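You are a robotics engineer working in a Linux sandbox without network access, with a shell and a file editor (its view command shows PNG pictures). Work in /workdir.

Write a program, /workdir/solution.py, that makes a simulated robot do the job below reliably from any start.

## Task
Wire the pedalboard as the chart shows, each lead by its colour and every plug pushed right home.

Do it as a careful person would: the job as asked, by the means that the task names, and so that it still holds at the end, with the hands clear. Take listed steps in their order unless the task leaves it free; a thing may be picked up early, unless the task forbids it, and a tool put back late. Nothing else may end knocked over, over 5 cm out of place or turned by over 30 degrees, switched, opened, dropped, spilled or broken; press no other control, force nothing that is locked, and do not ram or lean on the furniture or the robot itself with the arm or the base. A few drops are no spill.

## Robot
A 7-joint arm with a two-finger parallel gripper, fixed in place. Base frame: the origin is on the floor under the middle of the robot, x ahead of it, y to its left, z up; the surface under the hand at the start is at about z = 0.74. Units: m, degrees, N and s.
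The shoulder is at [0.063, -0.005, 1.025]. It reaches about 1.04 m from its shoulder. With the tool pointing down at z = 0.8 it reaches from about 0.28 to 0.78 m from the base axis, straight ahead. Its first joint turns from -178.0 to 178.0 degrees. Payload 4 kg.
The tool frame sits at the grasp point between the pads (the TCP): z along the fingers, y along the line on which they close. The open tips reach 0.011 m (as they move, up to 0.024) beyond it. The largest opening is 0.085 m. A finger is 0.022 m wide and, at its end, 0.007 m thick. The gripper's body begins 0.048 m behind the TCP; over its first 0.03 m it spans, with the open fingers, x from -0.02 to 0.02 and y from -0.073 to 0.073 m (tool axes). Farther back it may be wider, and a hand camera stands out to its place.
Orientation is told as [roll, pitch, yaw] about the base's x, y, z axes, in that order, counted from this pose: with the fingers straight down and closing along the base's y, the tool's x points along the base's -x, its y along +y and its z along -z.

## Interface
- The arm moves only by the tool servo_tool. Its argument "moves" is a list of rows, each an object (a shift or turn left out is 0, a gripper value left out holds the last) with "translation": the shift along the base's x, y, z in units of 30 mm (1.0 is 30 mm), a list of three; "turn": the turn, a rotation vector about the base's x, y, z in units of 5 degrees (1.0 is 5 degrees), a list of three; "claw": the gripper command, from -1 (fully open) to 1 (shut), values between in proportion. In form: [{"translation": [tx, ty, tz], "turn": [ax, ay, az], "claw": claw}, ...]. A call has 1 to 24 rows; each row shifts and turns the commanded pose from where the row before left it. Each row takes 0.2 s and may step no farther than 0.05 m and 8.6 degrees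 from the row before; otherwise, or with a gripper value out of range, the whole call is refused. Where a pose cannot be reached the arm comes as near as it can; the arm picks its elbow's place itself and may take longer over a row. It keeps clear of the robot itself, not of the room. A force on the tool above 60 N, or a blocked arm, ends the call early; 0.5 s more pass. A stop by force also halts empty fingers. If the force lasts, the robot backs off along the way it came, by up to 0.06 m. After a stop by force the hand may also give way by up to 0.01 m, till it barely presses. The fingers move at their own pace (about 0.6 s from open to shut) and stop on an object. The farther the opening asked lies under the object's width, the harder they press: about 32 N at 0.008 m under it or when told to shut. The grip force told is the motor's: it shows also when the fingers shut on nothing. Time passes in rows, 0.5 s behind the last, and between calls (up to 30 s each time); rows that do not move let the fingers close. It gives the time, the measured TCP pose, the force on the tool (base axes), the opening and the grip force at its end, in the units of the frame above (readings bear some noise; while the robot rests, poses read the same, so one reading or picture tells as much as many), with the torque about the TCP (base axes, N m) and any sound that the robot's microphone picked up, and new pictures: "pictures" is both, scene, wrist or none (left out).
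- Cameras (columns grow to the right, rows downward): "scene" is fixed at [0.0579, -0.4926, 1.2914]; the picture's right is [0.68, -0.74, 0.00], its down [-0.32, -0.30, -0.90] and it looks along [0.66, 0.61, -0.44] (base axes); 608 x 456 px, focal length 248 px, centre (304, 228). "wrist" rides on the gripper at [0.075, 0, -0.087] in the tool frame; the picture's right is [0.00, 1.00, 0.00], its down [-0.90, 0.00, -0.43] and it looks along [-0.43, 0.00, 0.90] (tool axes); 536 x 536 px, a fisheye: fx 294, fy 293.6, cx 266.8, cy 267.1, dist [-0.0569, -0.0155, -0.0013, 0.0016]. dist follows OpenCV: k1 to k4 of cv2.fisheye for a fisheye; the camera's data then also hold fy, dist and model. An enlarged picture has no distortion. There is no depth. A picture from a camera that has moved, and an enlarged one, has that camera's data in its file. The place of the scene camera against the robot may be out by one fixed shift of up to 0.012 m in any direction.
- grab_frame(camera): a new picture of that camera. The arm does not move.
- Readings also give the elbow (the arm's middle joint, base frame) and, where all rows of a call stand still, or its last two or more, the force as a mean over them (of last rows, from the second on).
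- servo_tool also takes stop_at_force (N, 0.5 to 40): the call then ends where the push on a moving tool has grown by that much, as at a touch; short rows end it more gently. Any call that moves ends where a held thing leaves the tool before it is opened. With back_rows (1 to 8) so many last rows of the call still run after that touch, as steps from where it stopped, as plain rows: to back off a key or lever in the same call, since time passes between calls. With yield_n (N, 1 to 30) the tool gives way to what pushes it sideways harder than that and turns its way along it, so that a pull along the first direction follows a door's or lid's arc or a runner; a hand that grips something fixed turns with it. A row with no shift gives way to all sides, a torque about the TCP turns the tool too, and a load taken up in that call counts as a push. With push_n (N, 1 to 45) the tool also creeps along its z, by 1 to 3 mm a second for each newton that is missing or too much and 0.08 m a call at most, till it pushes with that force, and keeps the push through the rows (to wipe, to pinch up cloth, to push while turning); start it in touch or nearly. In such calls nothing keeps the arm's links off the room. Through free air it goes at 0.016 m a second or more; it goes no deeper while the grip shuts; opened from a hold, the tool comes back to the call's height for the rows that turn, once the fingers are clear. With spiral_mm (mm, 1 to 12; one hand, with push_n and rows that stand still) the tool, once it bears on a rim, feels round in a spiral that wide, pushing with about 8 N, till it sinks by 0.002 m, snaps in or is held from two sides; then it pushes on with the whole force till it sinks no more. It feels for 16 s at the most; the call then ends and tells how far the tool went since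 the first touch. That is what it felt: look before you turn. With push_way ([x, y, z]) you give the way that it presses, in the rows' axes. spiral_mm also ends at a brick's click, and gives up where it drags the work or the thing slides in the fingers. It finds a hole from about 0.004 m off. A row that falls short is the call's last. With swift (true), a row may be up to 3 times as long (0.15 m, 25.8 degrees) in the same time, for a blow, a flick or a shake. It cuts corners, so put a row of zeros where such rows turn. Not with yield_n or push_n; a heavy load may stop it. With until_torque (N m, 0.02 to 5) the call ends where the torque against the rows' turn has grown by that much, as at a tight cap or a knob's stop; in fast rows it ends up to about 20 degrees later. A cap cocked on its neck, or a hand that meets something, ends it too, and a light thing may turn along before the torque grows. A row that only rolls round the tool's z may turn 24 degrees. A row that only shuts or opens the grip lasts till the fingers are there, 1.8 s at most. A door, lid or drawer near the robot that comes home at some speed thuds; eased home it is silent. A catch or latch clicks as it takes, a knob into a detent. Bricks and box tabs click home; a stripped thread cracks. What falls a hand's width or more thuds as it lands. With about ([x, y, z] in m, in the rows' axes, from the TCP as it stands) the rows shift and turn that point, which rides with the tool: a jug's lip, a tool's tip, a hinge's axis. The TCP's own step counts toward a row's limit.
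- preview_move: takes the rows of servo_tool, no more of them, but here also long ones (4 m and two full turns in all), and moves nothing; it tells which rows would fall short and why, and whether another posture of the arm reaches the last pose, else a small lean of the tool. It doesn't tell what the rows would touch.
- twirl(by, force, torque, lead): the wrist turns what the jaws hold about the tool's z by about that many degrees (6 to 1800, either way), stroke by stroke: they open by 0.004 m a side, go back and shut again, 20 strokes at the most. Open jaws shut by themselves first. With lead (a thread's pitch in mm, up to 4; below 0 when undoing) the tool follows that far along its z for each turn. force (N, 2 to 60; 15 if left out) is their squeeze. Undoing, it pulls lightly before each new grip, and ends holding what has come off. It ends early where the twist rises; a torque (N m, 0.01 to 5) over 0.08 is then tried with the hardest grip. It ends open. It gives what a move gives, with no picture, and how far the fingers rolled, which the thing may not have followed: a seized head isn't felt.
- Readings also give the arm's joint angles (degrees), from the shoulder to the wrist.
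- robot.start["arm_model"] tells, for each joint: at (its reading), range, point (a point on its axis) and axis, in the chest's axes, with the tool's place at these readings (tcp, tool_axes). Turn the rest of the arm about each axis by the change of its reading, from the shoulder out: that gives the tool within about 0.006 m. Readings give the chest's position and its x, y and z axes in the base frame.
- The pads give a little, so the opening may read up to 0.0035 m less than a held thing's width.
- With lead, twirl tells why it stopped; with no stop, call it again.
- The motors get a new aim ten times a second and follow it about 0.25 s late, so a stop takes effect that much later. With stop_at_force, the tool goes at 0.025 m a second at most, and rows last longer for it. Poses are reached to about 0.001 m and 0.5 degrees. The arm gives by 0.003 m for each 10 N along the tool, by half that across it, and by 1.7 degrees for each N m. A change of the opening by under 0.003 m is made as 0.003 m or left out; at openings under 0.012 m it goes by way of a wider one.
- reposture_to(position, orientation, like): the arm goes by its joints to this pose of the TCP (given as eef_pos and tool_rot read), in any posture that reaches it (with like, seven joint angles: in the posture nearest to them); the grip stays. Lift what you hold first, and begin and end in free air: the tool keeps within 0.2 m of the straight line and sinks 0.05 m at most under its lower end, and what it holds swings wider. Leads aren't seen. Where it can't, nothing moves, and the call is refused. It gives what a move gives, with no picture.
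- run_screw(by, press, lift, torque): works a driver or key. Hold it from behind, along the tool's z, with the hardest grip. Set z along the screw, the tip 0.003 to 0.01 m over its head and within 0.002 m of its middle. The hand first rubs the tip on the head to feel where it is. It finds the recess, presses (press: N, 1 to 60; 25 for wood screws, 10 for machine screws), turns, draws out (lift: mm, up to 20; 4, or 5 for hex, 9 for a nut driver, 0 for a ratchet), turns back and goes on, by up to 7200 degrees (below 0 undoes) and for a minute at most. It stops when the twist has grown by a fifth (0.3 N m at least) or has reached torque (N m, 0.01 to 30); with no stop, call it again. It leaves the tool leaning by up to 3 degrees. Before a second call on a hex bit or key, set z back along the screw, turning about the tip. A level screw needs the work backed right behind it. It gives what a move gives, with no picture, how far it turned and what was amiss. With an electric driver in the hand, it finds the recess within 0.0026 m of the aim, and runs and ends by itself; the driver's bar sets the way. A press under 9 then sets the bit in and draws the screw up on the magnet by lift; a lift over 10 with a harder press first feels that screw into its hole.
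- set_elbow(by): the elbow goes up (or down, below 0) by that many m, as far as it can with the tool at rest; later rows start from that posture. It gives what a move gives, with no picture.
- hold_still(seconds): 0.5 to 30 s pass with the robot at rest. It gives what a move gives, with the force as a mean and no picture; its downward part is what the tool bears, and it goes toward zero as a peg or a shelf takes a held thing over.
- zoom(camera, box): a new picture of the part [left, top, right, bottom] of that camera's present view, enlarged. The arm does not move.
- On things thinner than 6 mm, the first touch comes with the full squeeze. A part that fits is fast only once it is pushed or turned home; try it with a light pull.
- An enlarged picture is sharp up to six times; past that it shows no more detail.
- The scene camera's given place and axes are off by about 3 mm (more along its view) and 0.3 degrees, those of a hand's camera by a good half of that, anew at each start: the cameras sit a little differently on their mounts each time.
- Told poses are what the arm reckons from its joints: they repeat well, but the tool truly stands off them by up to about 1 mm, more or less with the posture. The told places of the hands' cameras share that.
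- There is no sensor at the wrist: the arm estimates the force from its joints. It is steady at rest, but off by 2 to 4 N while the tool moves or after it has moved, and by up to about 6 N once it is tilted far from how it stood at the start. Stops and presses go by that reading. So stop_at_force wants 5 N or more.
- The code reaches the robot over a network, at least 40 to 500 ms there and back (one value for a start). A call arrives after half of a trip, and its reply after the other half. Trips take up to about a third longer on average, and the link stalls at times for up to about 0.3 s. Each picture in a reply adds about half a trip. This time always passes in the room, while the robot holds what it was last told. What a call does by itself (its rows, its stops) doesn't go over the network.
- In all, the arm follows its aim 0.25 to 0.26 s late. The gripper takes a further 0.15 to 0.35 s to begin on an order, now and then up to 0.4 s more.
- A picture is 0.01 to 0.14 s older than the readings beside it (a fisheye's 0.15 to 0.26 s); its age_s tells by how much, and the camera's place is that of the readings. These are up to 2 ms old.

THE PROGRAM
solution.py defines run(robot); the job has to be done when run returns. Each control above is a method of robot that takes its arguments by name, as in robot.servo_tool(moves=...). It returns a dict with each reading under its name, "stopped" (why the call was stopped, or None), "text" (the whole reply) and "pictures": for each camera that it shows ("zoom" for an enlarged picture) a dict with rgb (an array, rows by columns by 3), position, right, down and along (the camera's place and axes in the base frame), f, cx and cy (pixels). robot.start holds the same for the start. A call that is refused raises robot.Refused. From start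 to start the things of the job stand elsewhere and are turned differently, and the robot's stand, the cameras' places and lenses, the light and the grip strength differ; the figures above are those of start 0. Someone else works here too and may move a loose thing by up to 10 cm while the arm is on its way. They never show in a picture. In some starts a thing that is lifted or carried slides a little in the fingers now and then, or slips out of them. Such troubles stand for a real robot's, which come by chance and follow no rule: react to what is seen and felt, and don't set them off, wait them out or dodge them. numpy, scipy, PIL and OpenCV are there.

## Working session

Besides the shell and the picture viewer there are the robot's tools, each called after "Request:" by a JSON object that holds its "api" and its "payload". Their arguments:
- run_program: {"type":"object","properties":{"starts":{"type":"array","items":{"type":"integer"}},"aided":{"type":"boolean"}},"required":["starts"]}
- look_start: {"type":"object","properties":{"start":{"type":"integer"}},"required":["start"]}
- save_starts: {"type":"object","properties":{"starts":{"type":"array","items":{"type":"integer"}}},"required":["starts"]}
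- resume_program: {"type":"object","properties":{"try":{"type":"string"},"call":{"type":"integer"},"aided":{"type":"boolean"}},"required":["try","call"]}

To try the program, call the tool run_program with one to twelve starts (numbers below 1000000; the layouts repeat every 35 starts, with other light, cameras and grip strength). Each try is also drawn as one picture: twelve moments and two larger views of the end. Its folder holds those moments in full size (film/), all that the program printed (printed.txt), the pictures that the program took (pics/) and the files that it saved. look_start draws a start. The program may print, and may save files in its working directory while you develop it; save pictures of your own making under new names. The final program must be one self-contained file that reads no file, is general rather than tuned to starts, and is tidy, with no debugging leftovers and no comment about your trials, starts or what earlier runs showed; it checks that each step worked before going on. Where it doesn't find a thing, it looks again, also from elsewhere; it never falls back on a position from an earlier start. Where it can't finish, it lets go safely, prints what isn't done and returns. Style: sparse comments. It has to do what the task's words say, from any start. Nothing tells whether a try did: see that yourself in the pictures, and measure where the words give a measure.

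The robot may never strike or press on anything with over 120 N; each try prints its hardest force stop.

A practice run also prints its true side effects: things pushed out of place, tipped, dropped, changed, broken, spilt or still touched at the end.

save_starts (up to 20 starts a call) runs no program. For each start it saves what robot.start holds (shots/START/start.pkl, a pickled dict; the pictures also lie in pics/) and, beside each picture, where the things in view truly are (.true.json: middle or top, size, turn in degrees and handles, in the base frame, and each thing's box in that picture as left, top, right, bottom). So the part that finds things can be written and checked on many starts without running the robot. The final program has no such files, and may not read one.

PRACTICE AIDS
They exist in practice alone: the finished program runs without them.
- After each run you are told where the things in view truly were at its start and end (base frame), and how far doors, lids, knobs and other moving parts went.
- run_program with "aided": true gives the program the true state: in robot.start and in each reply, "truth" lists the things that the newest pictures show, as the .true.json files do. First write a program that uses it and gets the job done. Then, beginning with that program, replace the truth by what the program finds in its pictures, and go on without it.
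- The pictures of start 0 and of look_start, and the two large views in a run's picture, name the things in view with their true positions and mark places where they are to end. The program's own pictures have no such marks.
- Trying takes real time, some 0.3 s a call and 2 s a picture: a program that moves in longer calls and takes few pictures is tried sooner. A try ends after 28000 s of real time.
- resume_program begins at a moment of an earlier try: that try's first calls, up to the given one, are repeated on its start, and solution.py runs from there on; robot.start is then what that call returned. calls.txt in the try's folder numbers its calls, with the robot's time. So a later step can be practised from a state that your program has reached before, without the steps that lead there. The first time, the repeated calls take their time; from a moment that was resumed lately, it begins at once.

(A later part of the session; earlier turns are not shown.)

```bash
cd /workdir; ls; ls dev runs; cat dev/p1_geometry.py
```

```text
dev
pics
runs
shots
solution.py
start0
dev:
base.py
board.py
cam.py
lib0.py
p1_geometry.py
p2_board.py
p3_plugs.py
t_cal.py
t_plug.py
t_sock.py

runs:
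003_start0
004_start0
005_start0
006_start0
007_start1
007_start10
007_start16
007_start26
007_start5
007_start7
008_start5
"""Wire the pedalboard: find each plug, pinch it from above and push it home.

Once the board is found, everything is in its frame: the origin lies on the floor under the middle
of the socket faces, x points into the sockets, y to the left, z up.
"""
import re
from dataclasses import dataclass, replace

import cv2
import numpy as np
from scipy.optimize import least_squares
from scipy.spatial.transform import Rotation

TABLE = 0.74
SOCKET_Z = TABLE + 0.037
PEDALS = {"DRIVE": 0.21, "CHORUS": 0.07, "POWER": -0.07, "DELAY": -0.21}
LABELS = {"DRIVE": ("IN", "18V", "OUT"), "CHORUS": ("IN", "9V", "OUT"),
          "POWER": ("18V", "9V", "12V"), "DELAY": ("IN", "12V", "OUT")}
SOCKETS = {f"{pedal} {label}": y + 0.04 * (1 - k)
           for pedal, y in PEDALS.items() for k, label in enumerate(LABELS[pedal])}
CHART = {"red": ("DRIVE OUT", "CHORUS IN"), "blue": ("CHORUS OUT", "DELAY IN"),
         "yellow": ("POWER 18V", "DRIVE 18V"), "green": ("POWER 9V", "CHORUS 9V"),
         "black": ("POWER 12V", "DELAY 12V")}

X, Y, Z = np.eye(3)
TIPS = 0.024
PAD_HALF = 0.011
PAD_THICK = 0.0075
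CAMERA_BACK = 0.075


@dataclass(frozen=True)
class Kind:
    radius: float
    half: float
    pin: float
    pin_radius: float
    boot: tuple
    cord: float
    hold_at: float


JACK = Kind(0.007, 0.017, 0.030, 0.0032, (0.0043, 0.0032), 0.0025, -0.001)
BARREL = Kind(0.0055, 0.014, 0.010, 0.00275, (0.0036, 0.0027), 0.00175, -0.0015)
KINDS = {"red": JACK, "blue": JACK, "yellow": BARREL, "green": BARREL, "black": BARREL}
BOOT = 0.010


def unit(v):
    return v / (np.linalg.norm(v, axis=-1, keepdims=True) + 1e-12)


def turned(axis, degrees):
    return Rotation.from_rotvec(np.asarray(axis, float) * degrees, degrees=True).as_matrix()


def heading(yaw, pitch=0.0):
    yaw, pitch = np.radians(yaw), np.radians(pitch)
    return np.array([np.cos(yaw) * np.cos(pitch), np.sin(yaw) * np.cos(pitch), np.sin(pitch)])


def bearing(v):
    return np.degrees(np.arctan2(v[1], v[0]))


def wrapped(degrees):
    return (degrees + 180) % 360 - 180


def upright(yaw):
    """Tool axes with the fingers down and the camera behind a plug that points along yaw."""
    return turned(Z, yaw) @ np.diag([-1.0, 1.0, -1.0])


@dataclass
class Plug:
    colour: str
    centre: np.ndarray
    yaw: float
    pitch: float = 0.0
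    score: float = 0.0

    @property
    def kind(self):
        return KINDS[self.colour]

    @property
    def axis(self):
        return heading(self.yaw, self.pitch)

    def at(self, along):
        return self.centre + along * self.axis

    @property
    def tip(self):
        return self.at(self.kind.half + self.kind.pin)

    def local(self, points):
        """Distances of points along the plug and to its left, seen from above."""
        d = points[..., :2] - self.centre[:2]
        return d @ heading(self.yaw)[:2], d @ heading(self.yaw + 90)[:2]


class View:
    """A picture with its camera, pinhole or fisheye."""

    def __init__(self, picture):
        self.rgb = np.ascontiguousarray(picture["rgb"])
        self.position = np.array(picture["position"], float)
        u, _, vt = np.linalg.svd(np.array([picture[k] for k in ("right", "down", "along")], float))
        self.axes = u @ vt
        self.focal = np.array([picture["f"], picture.get("fy", picture["f"])])
        self.middle = np.array([picture["cx"], picture["cy"]])
        self.dist = picture["dist"] if picture.get("model") == "fisheye" else None

    def move_to_frame(self, origin, axes):
        self.position = (self.position - origin) @ axes
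        self.axes = self.axes @ axes
        return self

    def stretch(self, angle):
        return np.polyval([*self.dist[::-1], 1], np.minimum(angle, 1.3) ** 2)

    def project(self, points):
        q = (np.asarray(points, float) - self.position) @ self.axes.T
        if self.dist is None:
            scale = 1 / np.maximum(q[..., 2], 1e-4)
        else:
            off = np.hypot(q[..., 0], q[..., 1]) + 1e-12
            angle = np.arctan2(off, q[..., 2])
            scale = angle * self.stretch(angle) / off
        return q[..., :2] * scale[..., None] * self.focal + self.middle

    def rays(self, pixels):
        q = (np.asarray(pixels, float) - self.middle) / self.focal
        if self.dist is not None:
            angle = off = np.linalg.norm(q, axis=-1, keepdims=True) + 1e-12
            for _ in range(8):
                angle = off / self.stretch(angle)
            q = q * np.tan(np.minimum(angle, 1.5)) / off
        return unit(np.concatenate([q, np.ones_like(q[..., :1])], -1)) @ self.axes

    def on_level(self, pixels, z):
        rays = self.rays(pixels)
        return self.position + rays * (z - self.position[2]) / np.minimum(rays[..., 2:], -1e-3)

    def sample(self, points, image=None):
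        return pick_pixels(self.rgb if image is None else image, self.project(points))


def pick_pixels(image, pixels):
    pixels = np.clip(pixels, -1e4, 1e4).astype(np.float32)
    return cv2.remap(image, pixels[..., 0], pixels[..., 1], cv2.INTER_LINEAR)


def level_grid(xs, ys, z):
    gx, gy = np.meshgrid(xs, ys, indexing="ij")
    return np.stack([gx, gy, np.full_like(gx, z)], -1)


def ramp(value, low, high):
    return np.clip((value - low) / (high - low), 0, 1).astype(np.float32)


def hue_share(rgb, hue, spread, vivid=0.2):
    """How surely each pixel has this hue, 0 to 1."""
    h, s, v = cv2.split(cv2.cvtColor(rgb.astype(np.float32), cv2.COLOR_RGB2HSV))
    return ramp(np.abs(wrapped(h - hue)), 2 * spread, spread) * ramp(s * v / (v + 8), vivid, vivid + 0.15)


def fit_outline(outlines, guess, slack, reaches):
    """Fit a model's outlines to the edges in pictures.

    outlines is a list of (view, image, outline); the image is high inside the model, and
    outline(params) gives points with outward normals. slack is each parameter's prior spread.
    Returns the parameters and the share of points that lie on an edge.
    """
    guess, slack = np.array(guess, float), np.array(slack, float)
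    step = np.zeros(len(guess))
    for reach in reaches:
        found = [find_edges(view, image, *outline(guess + step * slack), reach)
                 for view, image, outline in outlines]

        def misses(trial):
            return [np.sum((view.project(outline(guess + trial * slack)[0]) - edge) * normal, 1)
                    for (view, _, outline), (edge, normal, _) in zip(outlines, found)]

        weight = np.concatenate([w for _, _, w in found])
        noise = max(reach / 8, 1e-4)
        step = least_squares(lambda s: np.r_[np.concatenate(misses(s)) * weight / noise * 0.5, 0.5 * s],
                             step, loss="cauchy", f_scale=0.7, max_nfev=12).x
    on_edge = (np.abs(np.concatenate(misses(step))) < 4e-4) & (weight > 0.3)
    return guess + step * slack, on_edge.mean()


def find_edges(view, image, points, normals, reach):
    """The steepest fall of the image along each normal: its pixel, metres per pixel, and strength."""
    start = view.project(points)
    way = (view.project(points + 1e-4 * normals) - start) / 1e-4
    count = max(5, int(2 * reach * np.median(np.linalg.norm(way, axis=1))) + 3)
    offsets = np.linspace(-reach, reach, 2 * count + 1)
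    pixels = start[:, None] + offsets[None, :, None] * way[:, None]
    profile = pick_pixels(image, pixels)
    fall = profile[:, :-4] - profile[:, 4:]
    best = (fall * (1 - 0.3 * (offsets[2:-2] / reach) ** 2))[:, 1:-1].argmax(1) + 1
    rows = np.arange(len(best))
    before, peak, after = (fall[rows, best + k] for k in (-1, 0, 1))
    fraction = np.clip((after - before) / (2 * np.maximum(2 * peak - before - after, 1e-6)), -1, 1)
    shift = offsets[best + 2] + fraction * (offsets[1] - offsets[0])
    inside = ((pixels > 1) & (pixels < np.array(image.shape[::-1]) - 2)).all((1, 2))
    strength = ramp(peak, 0.5, max(0.5 * np.percentile(peak, 70), 3.0)) * inside
    return start + shift[:, None] * way, way / np.sum(way ** 2, 1, keepdims=True), strength
```

```bash
cd /workdir; cat dev/p2_board.py dev/p3_plugs.py
```

```text
def guess_board(views):
    """Candidates (score, face origin, yaw) for the row of orange, purple, grey and teal boxes."""
    cell = 0.008
    span = np.arange(-1.05, 1.05, cell)
    grid = level_grid(span, span, TABLE + 0.055)
    spots = np.zeros((3, len(span), len(span)), np.float32)
    for view in views:
        top = view.sample(grid)
        for spot, (hue, spread) in zip(spots, ((22, 12), (272, 16), (178, 16))):
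            share = hue_share(top, hue, spread)
            spot += np.clip(cv2.GaussianBlur(share, (0, 0), 3.5) - 1.3 * cv2.blur(share, (35, 35)), 0, 1)
    spots = np.sqrt(spots + 0.01)
    candidates = []
    for yaw in range(-180, 180, 2):
        score = (grid @ heading(yaw) > 0.3).astype(np.float32)
        for spot, pedal in zip(spots, ("DRIVE", "CHORUS", "DELAY")):
            dx, dy, _ = -PEDALS[pedal] * heading(yaw + 90) / cell
            score *= cv2.warpAffine(spot, np.float32([[1, 0, dy], [0, 1, dx]]), spot.shape)
        best = np.unravel_index(score.argmax(), score.shape)
        candidates.append((score[best], grid[best] * (1, 1, 0) - 0.035 * heading(yaw), yaw))
    return max(candidates, key=lambda c: c[0])


def find_holes(view):
    """Middles of the dark discs that have a socket's size and shape, on the sockets' level."""
    bright = cv2.GaussianBlur(view.rgb.max(2).astype(np.float32), (0, 0), 0.8)
    size = int(view.focal[0] * 0.011 / np.linalg.norm(view.position - (0, view.position[1], SOCKET_Z))) | 1
    around = cv2.morphologyEx(bright, cv2.MORPH_CLOSE, np.ones((size, size), np.uint8))
    holes = []
    for darkness in (0.55, 0.7, 0.4):
        dark = (bright < darkness * around).astype(np.uint8)
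        for contour in cv2.findContours(dark, cv2.RETR_LIST, cv2.CHAIN_APPROX_NONE)[0]:
            if not 14 < len(contour) < 5 * size:
                continue
            rim = contour[:, 0].astype(float)
            middle = view.on_level(cv2.fitEllipse(contour)[0], SOCKET_Z)
            if abs(middle[0]) > 0.06 or middle[0] - view.position[0] < 0.04:
                continue
            rays = view.rays(rim)
            on_face = view.position + rays * (middle[0] - view.position[0]) / rays[:, :1]
            radii = np.linalg.norm(on_face - middle, axis=1)
            fresh = all(np.linalg.norm(middle - other) > 0.003 for other in holes)
            if 0.0023 < radii.mean() < 0.0043 and radii.std() < 0.14 * radii.mean() and fresh:
                holes.append(middle)
    return holes


def match_sockets(holes):
    """The board's shift and yaw that put the most sockets on holes, and how many those are."""
    ys = np.array(list(SOCKETS.values()))
    holes = np.reshape(holes, (-1, 3))[:, :2]
    best = (0, np.zeros(3), 0.0)
    for yaw in np.arange(-12, 12.1, 0.5):
        row = ys[:, None] * heading(yaw + 90)[:2]
        for shift in (holes[:, None] - row).reshape(-1, 2):
            gaps = np.linalg.norm(holes[:, None] - row - shift, axis=2)
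            hit = gaps.min(0) < 0.003
            if hit.sum() > max(best[0], 2) and np.linalg.norm(shift) < 0.1:
                seen = holes[gaps.argmin(0)[hit]]
                along = unit(np.polyfit(ys[hit], seen, 1)[0])
                origin = (seen - ys[hit, None] * along).mean(0)
                best = (hit.sum(), np.r_[origin, 0], bearing(along) - 90)
    return best


PAD = dict(top=0.0100, end=0.0108, front=-0.0095, outer=0.0070, shift=(0, 0, 0))


def pad_outline(side, opening, eye):
    """The outline of an open finger's pad in the tool frame, as the hand camera sees it."""
    inner = opening / 2
    edges = (((0.0100, inner + 0.001, PAD['top']), (0.0100, inner + 0.006, PAD['top']), X),
             ((0.0050, inner, PAD['end']), (-0.0040, inner, PAD['end']), Z),
             ((PAD['front'], inner, 0.002), (PAD['front'], inner, -0.012), -X),
             ((0.0110, inner + PAD['outer'], 0.006), (0.0110, inner + PAD['outer'], 0.002), Y))
    points, normals = [], []
    for start, end, outward in np.array(edges) * (1, side, 1):
        line = np.linspace(start, end, 8) + PAD['shift']
        normal = unit(np.cross(end - start, line - eye))
        points.append(line)
        normals.append(normal * np.sign(normal @ outward)[:, None])
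    return np.concatenate(points), np.concatenate(normals)


def camera_error(views, opening):
    """How far the hand camera truly sits from its told place, from views of both pads in the tool frame."""
    images = [-cv2.GaussianBlur(view.rgb.astype(np.float32).mean(2), (0, 0), 1.0) for view in views]
    shapes = [pad_outline(side, opening, view.position) for side, view in zip((-1, 1), views)]

    def contrast(shift):
        return sum(np.sqrt(np.maximum(view.sample((p - shift - 5e-4 * n)[None], image)
                                      - view.sample((p - shift + 5e-4 * n)[None], image), 0)).sum()
                   for view, image, (p, n) in zip(views, images, shapes))

    steps = np.arange(-0.006, 0.0061, 0.00075)
    rough = max(np.stack(np.meshgrid(steps, steps, steps), -1).reshape(-1, 3), key=contrast)
    outlines = [(view, image, lambda shift, p=p, n=n: (p - shift, n))
                for view, image, (p, n) in zip(views, images, shapes)]
    return fit_outline(outlines, rough, [0.004] * 3, (0.001, 0.0006))


HUES = {"red": (0, 9, 0.3), "yellow": (48, 10, 0.25), "green": (122, 22, 0.14), "blue": (217, 11, 0.3)}
BOARD_BOXES = (((-0.005, 0.1), (-0.292, 0.292), (TABLE, TABLE + 0.023)),
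               ((-0.001, 0.1), (-0.27, 0.27), (TABLE, TABLE + 0.08)))


def balanced(view):
    """The picture with its colour cast taken out, so that the table is a grey of 160."""
    seen = view.sample(level_grid(np.arange(-0.25, -0.01, 0.004), np.arange(-0.4, 0.4, 0.004), TABLE))
    seen = seen[seen.min(2) > 50].astype(np.float32)
    if len(seen) < 20:
        return view.rgb.astype(np.float32)
    grey = seen[np.ptp(seen, axis=1) < 0.4 * seen.max(1)]
    return view.rgb * (160 / np.median(grey if len(grey) > 10 else seen, 0)).astype(np.float32)


def colour_image(view, colour):
    """An image that is high on things of this colour."""
    r, g, b = cv2.split(cv2.GaussianBlur(balanced(view), (0, 0), 0.8))
    return {"red": r - (g + b) / 2, "yellow": (r + g) / 2 - b, "green": 2 * g - r - b,
            "blue": b - r, "black": -60 * np.log((r + g + b) / 3 + 10)}[colour]


class Map:
    """Where each lead's colour lies on the table, as one view shows it."""

    def __init__(self, view, middle, radius, cell=0.001):
        self.view, self.cell = view, cell
        self.xs = np.arange(max(middle[0] - radius, -0.34), min(middle[0] + radius, 0.12), cell)
        self.ys = np.arange(middle[1] - radius, middle[1] + radius, cell)
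        self.grid = level_grid(self.xs, self.ys, TABLE + 0.005)
        clear = np.pad(np.ones(np.array(view.rgb.shape[:2]) - 4, np.uint8), 2)
        for box in BOARD_BOXES:
            edges = np.meshgrid(box[0], np.linspace(*box[1], 30), box[2])
            corners = np.stack(edges, -1).reshape(30, 4, 3)
            for piece in np.concatenate([corners[1:], corners[:-1]], 1):
                if ((piece - view.position) @ view.axes[2]).min() > 0.02:
                    cv2.fillConvexPoly(clear, cv2.convexHull(np.int32(view.project(piece))), 0)
        rays = unit(self.grid - view.position) @ view.axes.T
        self.valid = (view.sample(self.grid, clear) > 0) & (rays[..., 1] < 0.06 * rays[..., 2]) & (rays[..., 2] > 0.55)
        top = view.sample(self.grid, balanced(view))
        self.shares = {colour: hue_share(top, *hue) * self.valid for colour, hue in HUES.items()}
        light = cv2.GaussianBlur(top.max(2), (0, 0), 0.0004 / cell)
        size = int(0.03 / cell) | 1
        table = cv2.morphologyEx(np.where(self.valid, top.min(2), 160), cv2.MORPH_CLOSE, np.ones((size, size), np.uint8))
        coloured = sum(self.shares.values())
        self.shares["black"] = ramp(light / (table + 1), 0.62, 0.48) * ramp(coloured, 0.5, 0.1) * self.valid
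        self.shares["black"] *= ramp(table, 70, 90)

    def read(self, image, points):
        index = (points[..., :2] - (self.xs[0], self.ys[0])) / self.cell
        return pick_pixels(image.astype(np.float32), index.reshape(-1, index.shape[-2], 2)[..., ::-1]).reshape(index.shape[:-1])

    def others(self, colour):
        return np.max([share for name, share in self.shares.items() if name != colour], 0)

    def plugs(self, colour):
        """Loose plugs of this colour, the surest first."""
        kind, share = KINDS[colour], self.shares[colour]
        thick = cv2.GaussianBlur(share, (0, 0), 0.6 * kind.radius / self.cell)
        others = np.max([s for name, s in self.shares.items() if name not in (colour, "black")], 0)
        filled = np.maximum(share, 0.7 * (others if colour == "black" else self.others(colour)))
        found = []
        for _ in range(8):
            peak = np.unravel_index(thick.argmax(), thick.shape)
            if thick[peak] < 0.62:
                break
            plug = self.match_plug(colour, self.grid[peak], filled)
            near = np.linalg.norm(self.grid - self.grid[peak], axis=2) < 0.008
            if plug.score > 0.45:
                along, left = plug.local(self.grid)
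                near |= (np.abs(along) < kind.half + 0.006) & (np.abs(left) < kind.radius + 0.002)
                found.append(plug)
            thick[near] = 0
        found.sort(key=lambda p: -p.score)
        return [p for k, p in enumerate(found)
                if all(np.linalg.norm(p.centre - q.centre) > 1.7 * kind.radius for q in found[:k])]

    def match_plug(self, colour, near, filled):
        """The best fit of a plug's shape round a thick spot: full body, bare flanks and nose, cord behind."""
        kind, share = KINDS[colour], self.shares[colour]
        ray = unit(near - self.view.position)
        best = Plug(colour, near, 0.0, score=-9)
        along, left = np.meshgrid(np.arange(-0.014, 0.0141, 0.001), np.arange(-0.002, 0.0021, 0.001))
        for yaw in range(-180, 180, 5):
            axis, side = heading(yaw), heading(yaw + 90)
            wide = 1 / np.sqrt(1 - (ray @ side) ** 2)
            half, radius = kind.half + 0.8 * kind.radius * abs(ray @ axis / ray[2]), kind.radius * wide
            centres = near + along.reshape(-1, 1) * axis + left.reshape(-1, 1) * side

            def mean(image, s, n):
                s, n = np.meshgrid(np.linspace(*s, 9), np.r_[n, np.negative(n)])
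                return self.read(image, centres[:, None] + s.reshape(-1, 1) * axis + n.reshape(-1, 1) * side).mean(1)

            score = (mean(filled, (0.001 - half, half - 0.001), (0.5 * radius, radius - 0.001))
                     - 0.5 * mean(share, (-half, half), (radius + 0.0012, radius + 0.003))
                     - 0.4 * mean(share, (half + 0.001, half + 0.009), (0.8 * radius,))
                     - 0.3 * mean(share, (half + 0.004, half + 0.026), (0.0003,)) * (colour != "black")
                     - 0.3 * mean(share, (half + 0.013, half + 0.026), (0.0003,)) * (colour == "black")
                     - 0.3 * mean(share, (-half - 0.009, -half - 0.001), (radius - 0.0003,))
                     + 0.4 * (mean(filled, (-half - 0.022, -half - 0.002), (0.0003,)) - 1))
            k = score.argmax()
            if score[k] > best.score:
                best = Plug(colour, centres[k] * (1, 1, 0) + (TABLE + kind.radius) * Z, float(yaw), score=score[k])
        return best


def plug_outline(plug, eye, flanks=True):
    """Points and outward normals on the outline of the plug's body and boot, as seen from the eye."""
    kind, axis, rounding = plug.kind, plug.axis, 0.001
    points, normals = [], []
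    for end in (1, -1):
        middle = plug.at(end * (kind.half - rounding))
        ray = unit(middle - eye)
        side = unit(np.cross(axis, ray))
        slant = abs(ray @ axis) + 1e-4
        angles = np.radians([30, 45, 60])
        if end > 0:
            rim = (0.15, 0.4, 0.65, 0.9) if ray @ axis > -0.1 else (0.75, 0.9)
            angles = np.r_[np.arctan(slant * np.tan(rim)), angles]
        angles = np.r_[angles, -angles][:, None]
        normal = end * np.cos(angles) * np.cross(ray, side) + np.sin(angles) * side
        radial = unit(normal - np.outer(normal @ axis, axis))
        points += list(middle + (kind.radius - rounding) * radial + rounding * normal)
        normals += list(normal)
    widths = [(-kind.half - BOOT * t, np.interp(t, (0, 1), kind.boot)) for t in (0.55, 0.7, 0.85)]
    widths += [(t * (kind.half - 0.0015), kind.radius) for t in (np.linspace(-1, 1, 7) if flanks else (-1,))]
    side = unit(np.cross(axis, plug.centre - eye))
    for along, radius in widths:
        points += [plug.at(along) + radius * side, plug.at(along) - radius * side]
        normals += [side, -side]
    return np.array(points), np.array(normals)


def refine_plug(plug, views, slack, reaches=(0.003, 0.0015, 0.0008), flanks=True):
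    """Fit a plug's pose (x, y, z, yaw, pitch) to its outline; the score is the share that fits."""
    def posed(params):
        return Plug(plug.colour, params[:3], params[3], params[4])

    outlines = [(view, colour_image(view, plug.colour),
                 lambda params, eye=view.position: plug_outline(posed(params), eye, flanks)) for view in views]
    params, share = fit_outline(outlines, [*plug.centre, plug.yaw, plug.pitch], slack, reaches)
    return replace(posed(params), score=share)
```

```bash
cd /workdir; cat dev/base.py dev/lib0.py dev/cam.py; cat solution.py | tail -80
```

```text
import numpy as np, cv2, pickle, time
from scipy.spatial.transform import Rotation as Rot
np.set_printoptions(precision=4, suppress=True)
R0 = np.diag([-1.0, 1.0, -1.0])

def tool_R(rpy):
    return Rot.from_euler('xyz', rpy, degrees=True).as_matrix() @ R0

def pose_R(yaw, pitch=0.0):
    return tool_R([0, pitch, yaw])

def claw(w): return float(np.clip(1 - 2 * w / 0.085, -1, 1))

class Arm:
    def __init__(s, robot):
        s.robot = robot
        s.last = robot.start
        s.sync()
    def sync(s):
        s.p = np.array(s.last['eef_pos'], float)
        s.R = tool_R(s.last['tool_rot'])
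    def rows(s, p, R, step=0.045, turn=8.0):
        d = np.asarray(p) - s.p
        w = Rot.from_matrix(R @ s.R.T).as_rotvec(degrees=True)
        n = int(max(1, np.ceil(np.linalg.norm(d) / step), np.ceil(np.linalg.norm(w) / turn)))
        return [{'translation': (d / n / 0.03).tolist(), 'turn': (w / n / 5).tolist()} for _ in range(n)]
    def go(s, p, R=None, claw=None, step=0.045, still=0, **kw):
        R = s.R if R is None else R
        rows = s.rows(p, R, step) + [{} for _ in range(still)]
        if claw is not None:
            rows[0]['claw'] = claw
        while rows:
            part, rows = rows[:24], rows[24:]
            k = dict(kw)
            if rows: k.pop('pictures', None)
            s.last = s.robot.servo_tool(moves=part, **k)
            if s.last['stopped']: break
        s.p = np.array(p, float); s.R = R
        if s.last['stopped'] or 'push_n' in kw: s.sync()
        return s.last
    def grip(s, c, **kw):
        s.last = s.robot.servo_tool(moves=[{'claw': c}], **kw); return s.last

STD = ('time', 'eef_pos', 'tool_rot', 'force:', 'ft_torque', 'grip_width', 'grasp_force', 'joint', 'elbow', 'chest')
def show(tag, r):
    print(tag, r['time'], r['eef_pos'], r['tool_rot'], 'F', r['force'], 'T', r['ft_torque'], r['grip_width'], r['grasp_force'], r['stopped'], [l for l in r['text'].split('\n') if not l.startswith(STD)])
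def truth(r, name):
    for t in r.get('truth', []):
        if name in t['name']: print('   ', t['name'], t['centre'], t.get('yaw'), t.get('tilt'), t.get('foot_top_z'))
import numpy as np, cv2, pickle, time
from scipy.spatial.transform import Rotation as Rot
np.set_printoptions(precision=4, suppress=True)
R0 = np.diag([-1.0, 1.0, -1.0])

def tool_R(rpy):
    return Rot.from_euler('xyz', rpy, degrees=True).as_matrix() @ R0

def pose_R(yaw, pitch=0.0):
    return tool_R([0, pitch, yaw])

def claw(w): return float(np.clip(1 - 2 * w / 0.085, -1, 1))

class Arm:
    def __init__(s, robot):
        s.robot = robot
        s.last = robot.start
        s.sync()
    def sync(s):
        s.p = np.array(s.last['eef_pos'], float)
        s.R = tool_R(s.last['tool_rot'])
    def rows(s, p, R, step=0.045, turn=8.0):
        d = np.asarray(p) - s.p
        w = Rot.from_matrix(R @ s.R.T).as_rotvec(degrees=True)
        n = int(max(1, np.ceil(np.linalg.norm(d) / step), np.ceil(np.linalg.norm(w) / turn)))
        return [{'translation': (d / n / 0.03).tolist(), 'turn': (w / n / 5).tolist()} for _ in range(n)]
    def go(s, p, R=None, claw=None, step=0.045, still=0, **kw):
        R = s.R if R is None else R
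        rows = s.rows(p, R, step) + [{} for _ in range(still)]
        if claw is not None:
            rows[0]['claw'] = claw
        while rows:
            part, rows = rows[:24], rows[24:]
            k = dict(kw)
            if rows: k.pop('pictures', None)
            s.last = s.robot.servo_tool(moves=part, **k)
            if s.last['stopped']: break
        s.p = np.array(p, float); s.R = R
        if s.last['stopped'] or 'push_n' in kw: s.sync()
        return s.last
    def grip(s, c, **kw):
        s.last = s.robot.servo_tool(moves=[{'claw': c}], **kw); return s.last

STD = ('time', 'eef_pos', 'tool_rot', 'force:', 'ft_torque', 'grip_width', 'grasp_force', 'joint', 'elbow', 'chest')
def show(tag, r):
    print(tag, r['time'], r['eef_pos'], r['tool_rot'], 'F', r['force'], 'T', r['ft_torque'], r['grip_width'], r['grasp_force'], r['stopped'], [l for l in r['text'].split('\n') if not l.startswith(STD)])
def truth(r, name):
    for t in r.get('truth', []):
        if name in t['name']: print('   ', t['name'], t['centre'], t.get('yaw'), t.get('tilt'), t.get('foot_top_z'))
class Cam:
    def __init__(s, d):
        s.rgb = d.get('rgb')
        s.pos = np.array(d['position'], float)
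        M = np.array([d['right'], d['down'], d['along']], float)
        u, _, vt = np.linalg.svd(M); s.M = u @ vt
        s.fx = d['f']; s.fy = d.get('fy', d['f']); s.cx = d['cx']; s.cy = d['cy']
        s.k = np.array(d['dist'], float) if d.get('model') == 'fisheye' else None
        s.d = d
    def project(s, P):
        q = (np.asarray(P, float) - s.pos) @ s.M.T
        if s.k is None:
            z = np.where(q[..., 2] > 1e-6, q[..., 2], 1e-6)
            a, b = q[..., 0] / z, q[..., 1] / z
        else:
            r = np.hypot(q[..., 0], q[..., 1]) + 1e-12
            t = np.arctan2(r, q[..., 2]); t2 = np.minimum(t, 1.35) ** 2
            td = t * (1 + t2 * (s.k[0] + t2 * (s.k[1] + t2 * (s.k[2] + t2 * s.k[3]))))
            a, b = td * q[..., 0] / r, td * q[..., 1] / r
        return np.stack([s.fx * a + s.cx, s.fy * b + s.cy], -1)
    def ray(s, uv):
        uv = np.asarray(uv, float)
        a, b = (uv[..., 0] - s.cx) / s.fx, (uv[..., 1] - s.cy) / s.fy
        if s.k is None:
            q = np.stack([a, b, np.ones_like(a)], -1)
        else:
            td = np.hypot(a, b) + 1e-12; t = td.copy()
            for _ in range(8):
                t2 = t * t
                t = td / (1 + t2 * (s.k[0] + t2 * (s.k[1] + t2 * (s.k[2] + t2 * s.k[3]))))
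            q = np.stack([np.sin(t) * a / td, np.sin(t) * b / td, np.cos(t)], -1)
        q = q / np.linalg.norm(q, axis=-1, keepdims=True)
        return q @ s.M
    def on_z(s, uv, z):
        d = s.ray(uv); return s.pos + d * ((z - s.pos[2]) / d[..., 2])[..., None]
    def sample(s, P):
        uv = s.project(P).astype(np.float32)
        return cv2.remap(s.rgb, uv[..., 0], uv[..., 1], cv2.INTER_LINEAR)
TABLE=0.74
def hue_maps(rgb):
    hsv = cv2.cvtColor(rgb, cv2.COLOR_RGB2HSV_FULL).astype(np.float32)
    h, sat, v = hsv[..., 0] * 360 / 256, hsv[..., 1] / 255, hsv[..., 2]
    vivid = np.clip((sat - 0.2) / 0.15, 0, 1) * (v > 35)
    near = lambda h0, w: np.clip(2 - np.abs((h - h0 + 180) % 360 - 180) / w, 0, 1)
    return [vivid * near(22, 12), vivid * near(272, 16), vivid * near(178, 16)]

def rough_board(cams):
    cell = 0.008
    axis = np.arange(-1.05, 1.05, cell)
    X, Y = np.meshgrid(axis, axis, indexing='ij')
    grid = np.stack([X, Y, np.full_like(X, TABLE + 0.055)], -1)
    spots = np.zeros((3,) + X.shape, np.float32)
    for cam in cams:
        for k, m in enumerate(hue_maps(cam.sample(grid))):
            spots[k] += np.clip(cv2.GaussianBlur(m, (0, 0), 3.5) - 1.3 * cv2.blur(m, (35, 35)), 0, 1)
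    spots = np.sqrt(spots + 0.01)
    best = []
    for yaw in range(-180, 180, 2):
        left = np.array([-np.sin(np.radians(yaw)), np.cos(np.radians(yaw))])
        score = 1
        for m, u in zip(spots, (0.21, 0.07, -0.21)):
            dx, dy = -u * left / cell
            score = score * cv2.warpAffine(m, np.float32([[1, 0, dy], [0, 1, dx]]), m.shape)
        score = score * (X * left[1] - Y * left[0] > 0.3)
        i = np.unravel_index(score.argmax(), score.shape)
        best.append((score[i], X[i], Y[i], yaw))
    return max(best)
import numpy as np, cv2, json, pickle
class Cam:
    def __init__(s, d):
        s.rgb = d.get('rgb')
        s.pos = np.array(d['position'], float)
        M = np.array([d['right'], d['down'], d['along']], float)
        u, _, vt = np.linalg.svd(M); s.M = u @ vt
        s.fx = d['f']; s.fy = d.get('fy', d['f']); s.cx = d['cx']; s.cy = d['cy']
        s.k = np.array(d['dist'], float) if d.get('model') == 'fisheye' else None
        s.d = d
    def project(s, P):
        q = (np.asarray(P, float) - s.pos) @ s.M.T
        if s.k is None:
            z = np.where(q[..., 2] > 1e-6, q[..., 2], 1e-6)
            a, b = q[..., 0] / z, q[..., 1] / z
        else:
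            r = np.hypot(q[..., 0], q[..., 1]) + 1e-12
            t = np.arctan2(r, q[..., 2]); t2 = np.minimum(t, 1.35) ** 2
            td = t * (1 + t2 * (s.k[0] + t2 * (s.k[1] + t2 * (s.k[2] + t2 * s.k[3]))))
            a, b = td * q[..., 0] / r, td * q[..., 1] / r
        return np.stack([s.fx * a + s.cx, s.fy * b + s.cy], -1)
    def ray(s, uv):
        uv = np.asarray(uv, float)
        a, b = (uv[..., 0] - s.cx) / s.fx, (uv[..., 1] - s.cy) / s.fy
        if s.k is None:
            q = np.stack([a, b, np.ones_like(a)], -1)
        else:
            td = np.hypot(a, b) + 1e-12; t = td.copy()
            for _ in range(8):
                t2 = t * t
                t = td / (1 + t2 * (s.k[0] + t2 * (s.k[1] + t2 * (s.k[2] + t2 * s.k[3]))))
            q = np.stack([np.sin(t) * a / td, np.sin(t) * b / td, np.cos(t)], -1)
        q = q / np.linalg.norm(q, axis=-1, keepdims=True)
        return q @ s.M
    def on_z(s, uv, z):
        d = s.ray(uv); return s.pos + d * ((z - s.pos[2]) / d[..., 2])[..., None]
    def sample(s, P):
        uv = s.project(P).astype(np.float32)
        return cv2.remap(s.rgb, uv[..., 0], uv[..., 1], cv2.INTER_LINEAR)
def load(path):
    d = json.load(open(path + '.json')); d['rgb'] = cv2.imread(path + '.png')[..., ::-1].copy()
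    return Cam(d)
def save(path, im): cv2.imwrite(path, np.ascontiguousarray(im[..., ::-1]))
def tile(ims, n):
    h = max(i.shape[0] for i in ims); w = max(i.shape[1] for i in ims)
    M = np.zeros((h * -(-len(ims) // n), w * n, 3), np.uint8)
    for k, i in enumerate(ims): M[k // n * h:k // n * h + i.shape[0], k % n * w:k % n * w + i.shape[1]] = i
    return M
def loadlog(path):
    L=pickle.load(open(path,'rb'))
    for _,r in L['r']:
        for p in r['pictures'].values(): p['rgb']=cv2.imdecode(p['rgb'],1)
    return L
def pic(r): return next(iter(r['pictures'].values()))
        else:
            td = np.hypot(a, b) + 1e-12; t = td.copy()
            for _ in range(8):
                t2 = t * t
                t = td / (1 + t2 * (s.k[0] + t2 * (s.k[1] + t2 * (s.k[2] + t2 * s.k[3]))))
            q = np.stack([np.sin(t) * a / td, np.sin(t) * b / td, np.cos(t)], -1)
        q = q / np.linalg.norm(q, axis=-1, keepdims=True)
        return q @ s.M
    def on_z(s, uv, z):
        d = s.ray(uv); return s.pos + d * ((z - s.pos[2]) / d[..., 2])[..., None]
    def sample(s, P):
        uv = s.project(P).astype(np.float32)
        return cv2.remap(s.rgb, uv[..., 0], uv[..., 1], cv2.INTER_LINEAR)
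TABLE=0.74
def hue_maps(rgb):
    hsv = cv2.cvtColor(rgb, cv2.COLOR_RGB2HSV_FULL).astype(np.float32)
    h, sat, v = hsv[..., 0] * 360 / 256, hsv[..., 1] / 255, hsv[..., 2]
    vivid = np.clip((sat - 0.2) / 0.15, 0, 1) * (v > 35)
    near = lambda h0, w: np.clip(2 - np.abs((h - h0 + 180) % 360 - 180) / w, 0, 1)
    return [vivid * near(22, 12), vivid * near(272, 16), vivid * near(178, 16)]

def rough_board(cams):
    cell = 0.008
    axis = np.arange(-1.05, 1.05, cell)
    X, Y = np.meshgrid(axis, axis, indexing='ij')
    grid = np.stack([X, Y, np.full_like(X, TABLE + 0.055)], -1)
    spots = np.zeros((3,) + X.shape, np.float32)
    for cam in cams:
        for k, m in enumerate(hue_maps(cam.sample(grid))):
            spots[k] += np.clip(cv2.GaussianBlur(m, (0, 0), 3.5) - 1.3 * cv2.blur(m, (35, 35)), 0, 1)
    spots = np.sqrt(spots + 0.01)
    best = []
    for yaw in range(-180, 180, 2):
        left = np.array([-np.sin(np.radians(yaw)), np.cos(np.radians(yaw))])
        score = 1
        for m, u in zip(spots, (0.21, 0.07, -0.21)):
            dx, dy = -u * left / cell
            score = score * cv2.warpAffine(m, np.float32([[1, 0, dy], [0, 1, dx]]), m.shape)
        score = score * (X * left[1] - Y * left[0] > 0.3)
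        i = np.unravel_index(score.argmax(), score.shape)
        best.append((score[i], X[i], Y[i], yaw))
    return max(best)

LOG=open('log.txt','w')
def show(tag, r):
    print(tag, r['time'], r['eef_pos'], r['tool_rot'], 'F',r['force'], r['grip_width'], [l[:150] for l in r['text'].split('\n') if not l.startswith(STD+('mean f',))], file=LOG, flush=True)

def run(robot):
    a = Arm(robot)
    yaw=45
    Rb = Rot.from_euler('z', yaw, degrees=True).as_matrix()
    o = np.array([0.462, 0.566, 0]) - 0.04 * Rb[:, 0]
    W = lambda p: o + np.asarray(p, float) @ Rb.T
    def tr(r,name):
        out=[]
        for t in r['truth']:
            if name in t['name'] and 'plug' in t['name']:
                out.append(t); print('   ',t['name'],((np.array(t['centre'])-o)@Rb).round(3),t['yaw']+90-yaw,t['tilt'],file=LOG,flush=True)
        return out
    p = W([-0.22, 0, 0.98]); az = np.degrees(np.arctan2(p[1], p[0] - 0.06))
    a.last = robot.reposture_to(position=p.tolist(), orientation=[0, 0, yaw], like=[az-15, 25, -30, 95, -160, -65, yaw-az-20]); a.sync()
    def pick(c,y,back):
        e=np.array([np.cos(np.radians(y)),np.sin(np.radians(y)),0])
        g=np.array([c[0],c[1],0.7655])-back*e
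        a.go(g+[0,0,0.04],pose_R(y),claw=claw(0.028))
        a.go(g,step=0.015)
        show('grip',a.grip(1))
        return g
    g=pick([0.209,0.604],74,0.011)
    for h in (0.2,0.42):
        r=a.go(g+[0,0,h]-Rb[:,0]*0.02,step=0.03,pictures='both'); show(h,r); tr(r,'')
    r=a.go(W([-0.06,0.12,1.17]),pose_R(yaw),step=0.03,pictures='both'); show('over',r); tr(r,'blue')
    for q in ([-0.06,0.06,1.08],[-0.06,-0.02,0.98],[-0.07,-0.10,0.89],[-0.07,-0.17,0.80]):
        r=a.go(W(q),step=0.03,pictures='both'); show(q,r); tr(r,'blue')
    r=a.go(W([-0.07,-0.17,0.766]),step=0.02); a.grip(claw(0.03)); r=a.go(W([-0.1,0,0.95]),pictures='wrist'); 
    T=[t for t in tr(r,'') if 'black' in t['name']]
    t=T[0]
    g=pick(t['centre'],t['yaw']+90,0.003)
    for h in (0.1,0.2,0.35):
        r=a.go(g+[0,0,h]-Rb[:,0]*0.02,step=0.03,pictures='both'); show(h,r); tr(r,'')
```

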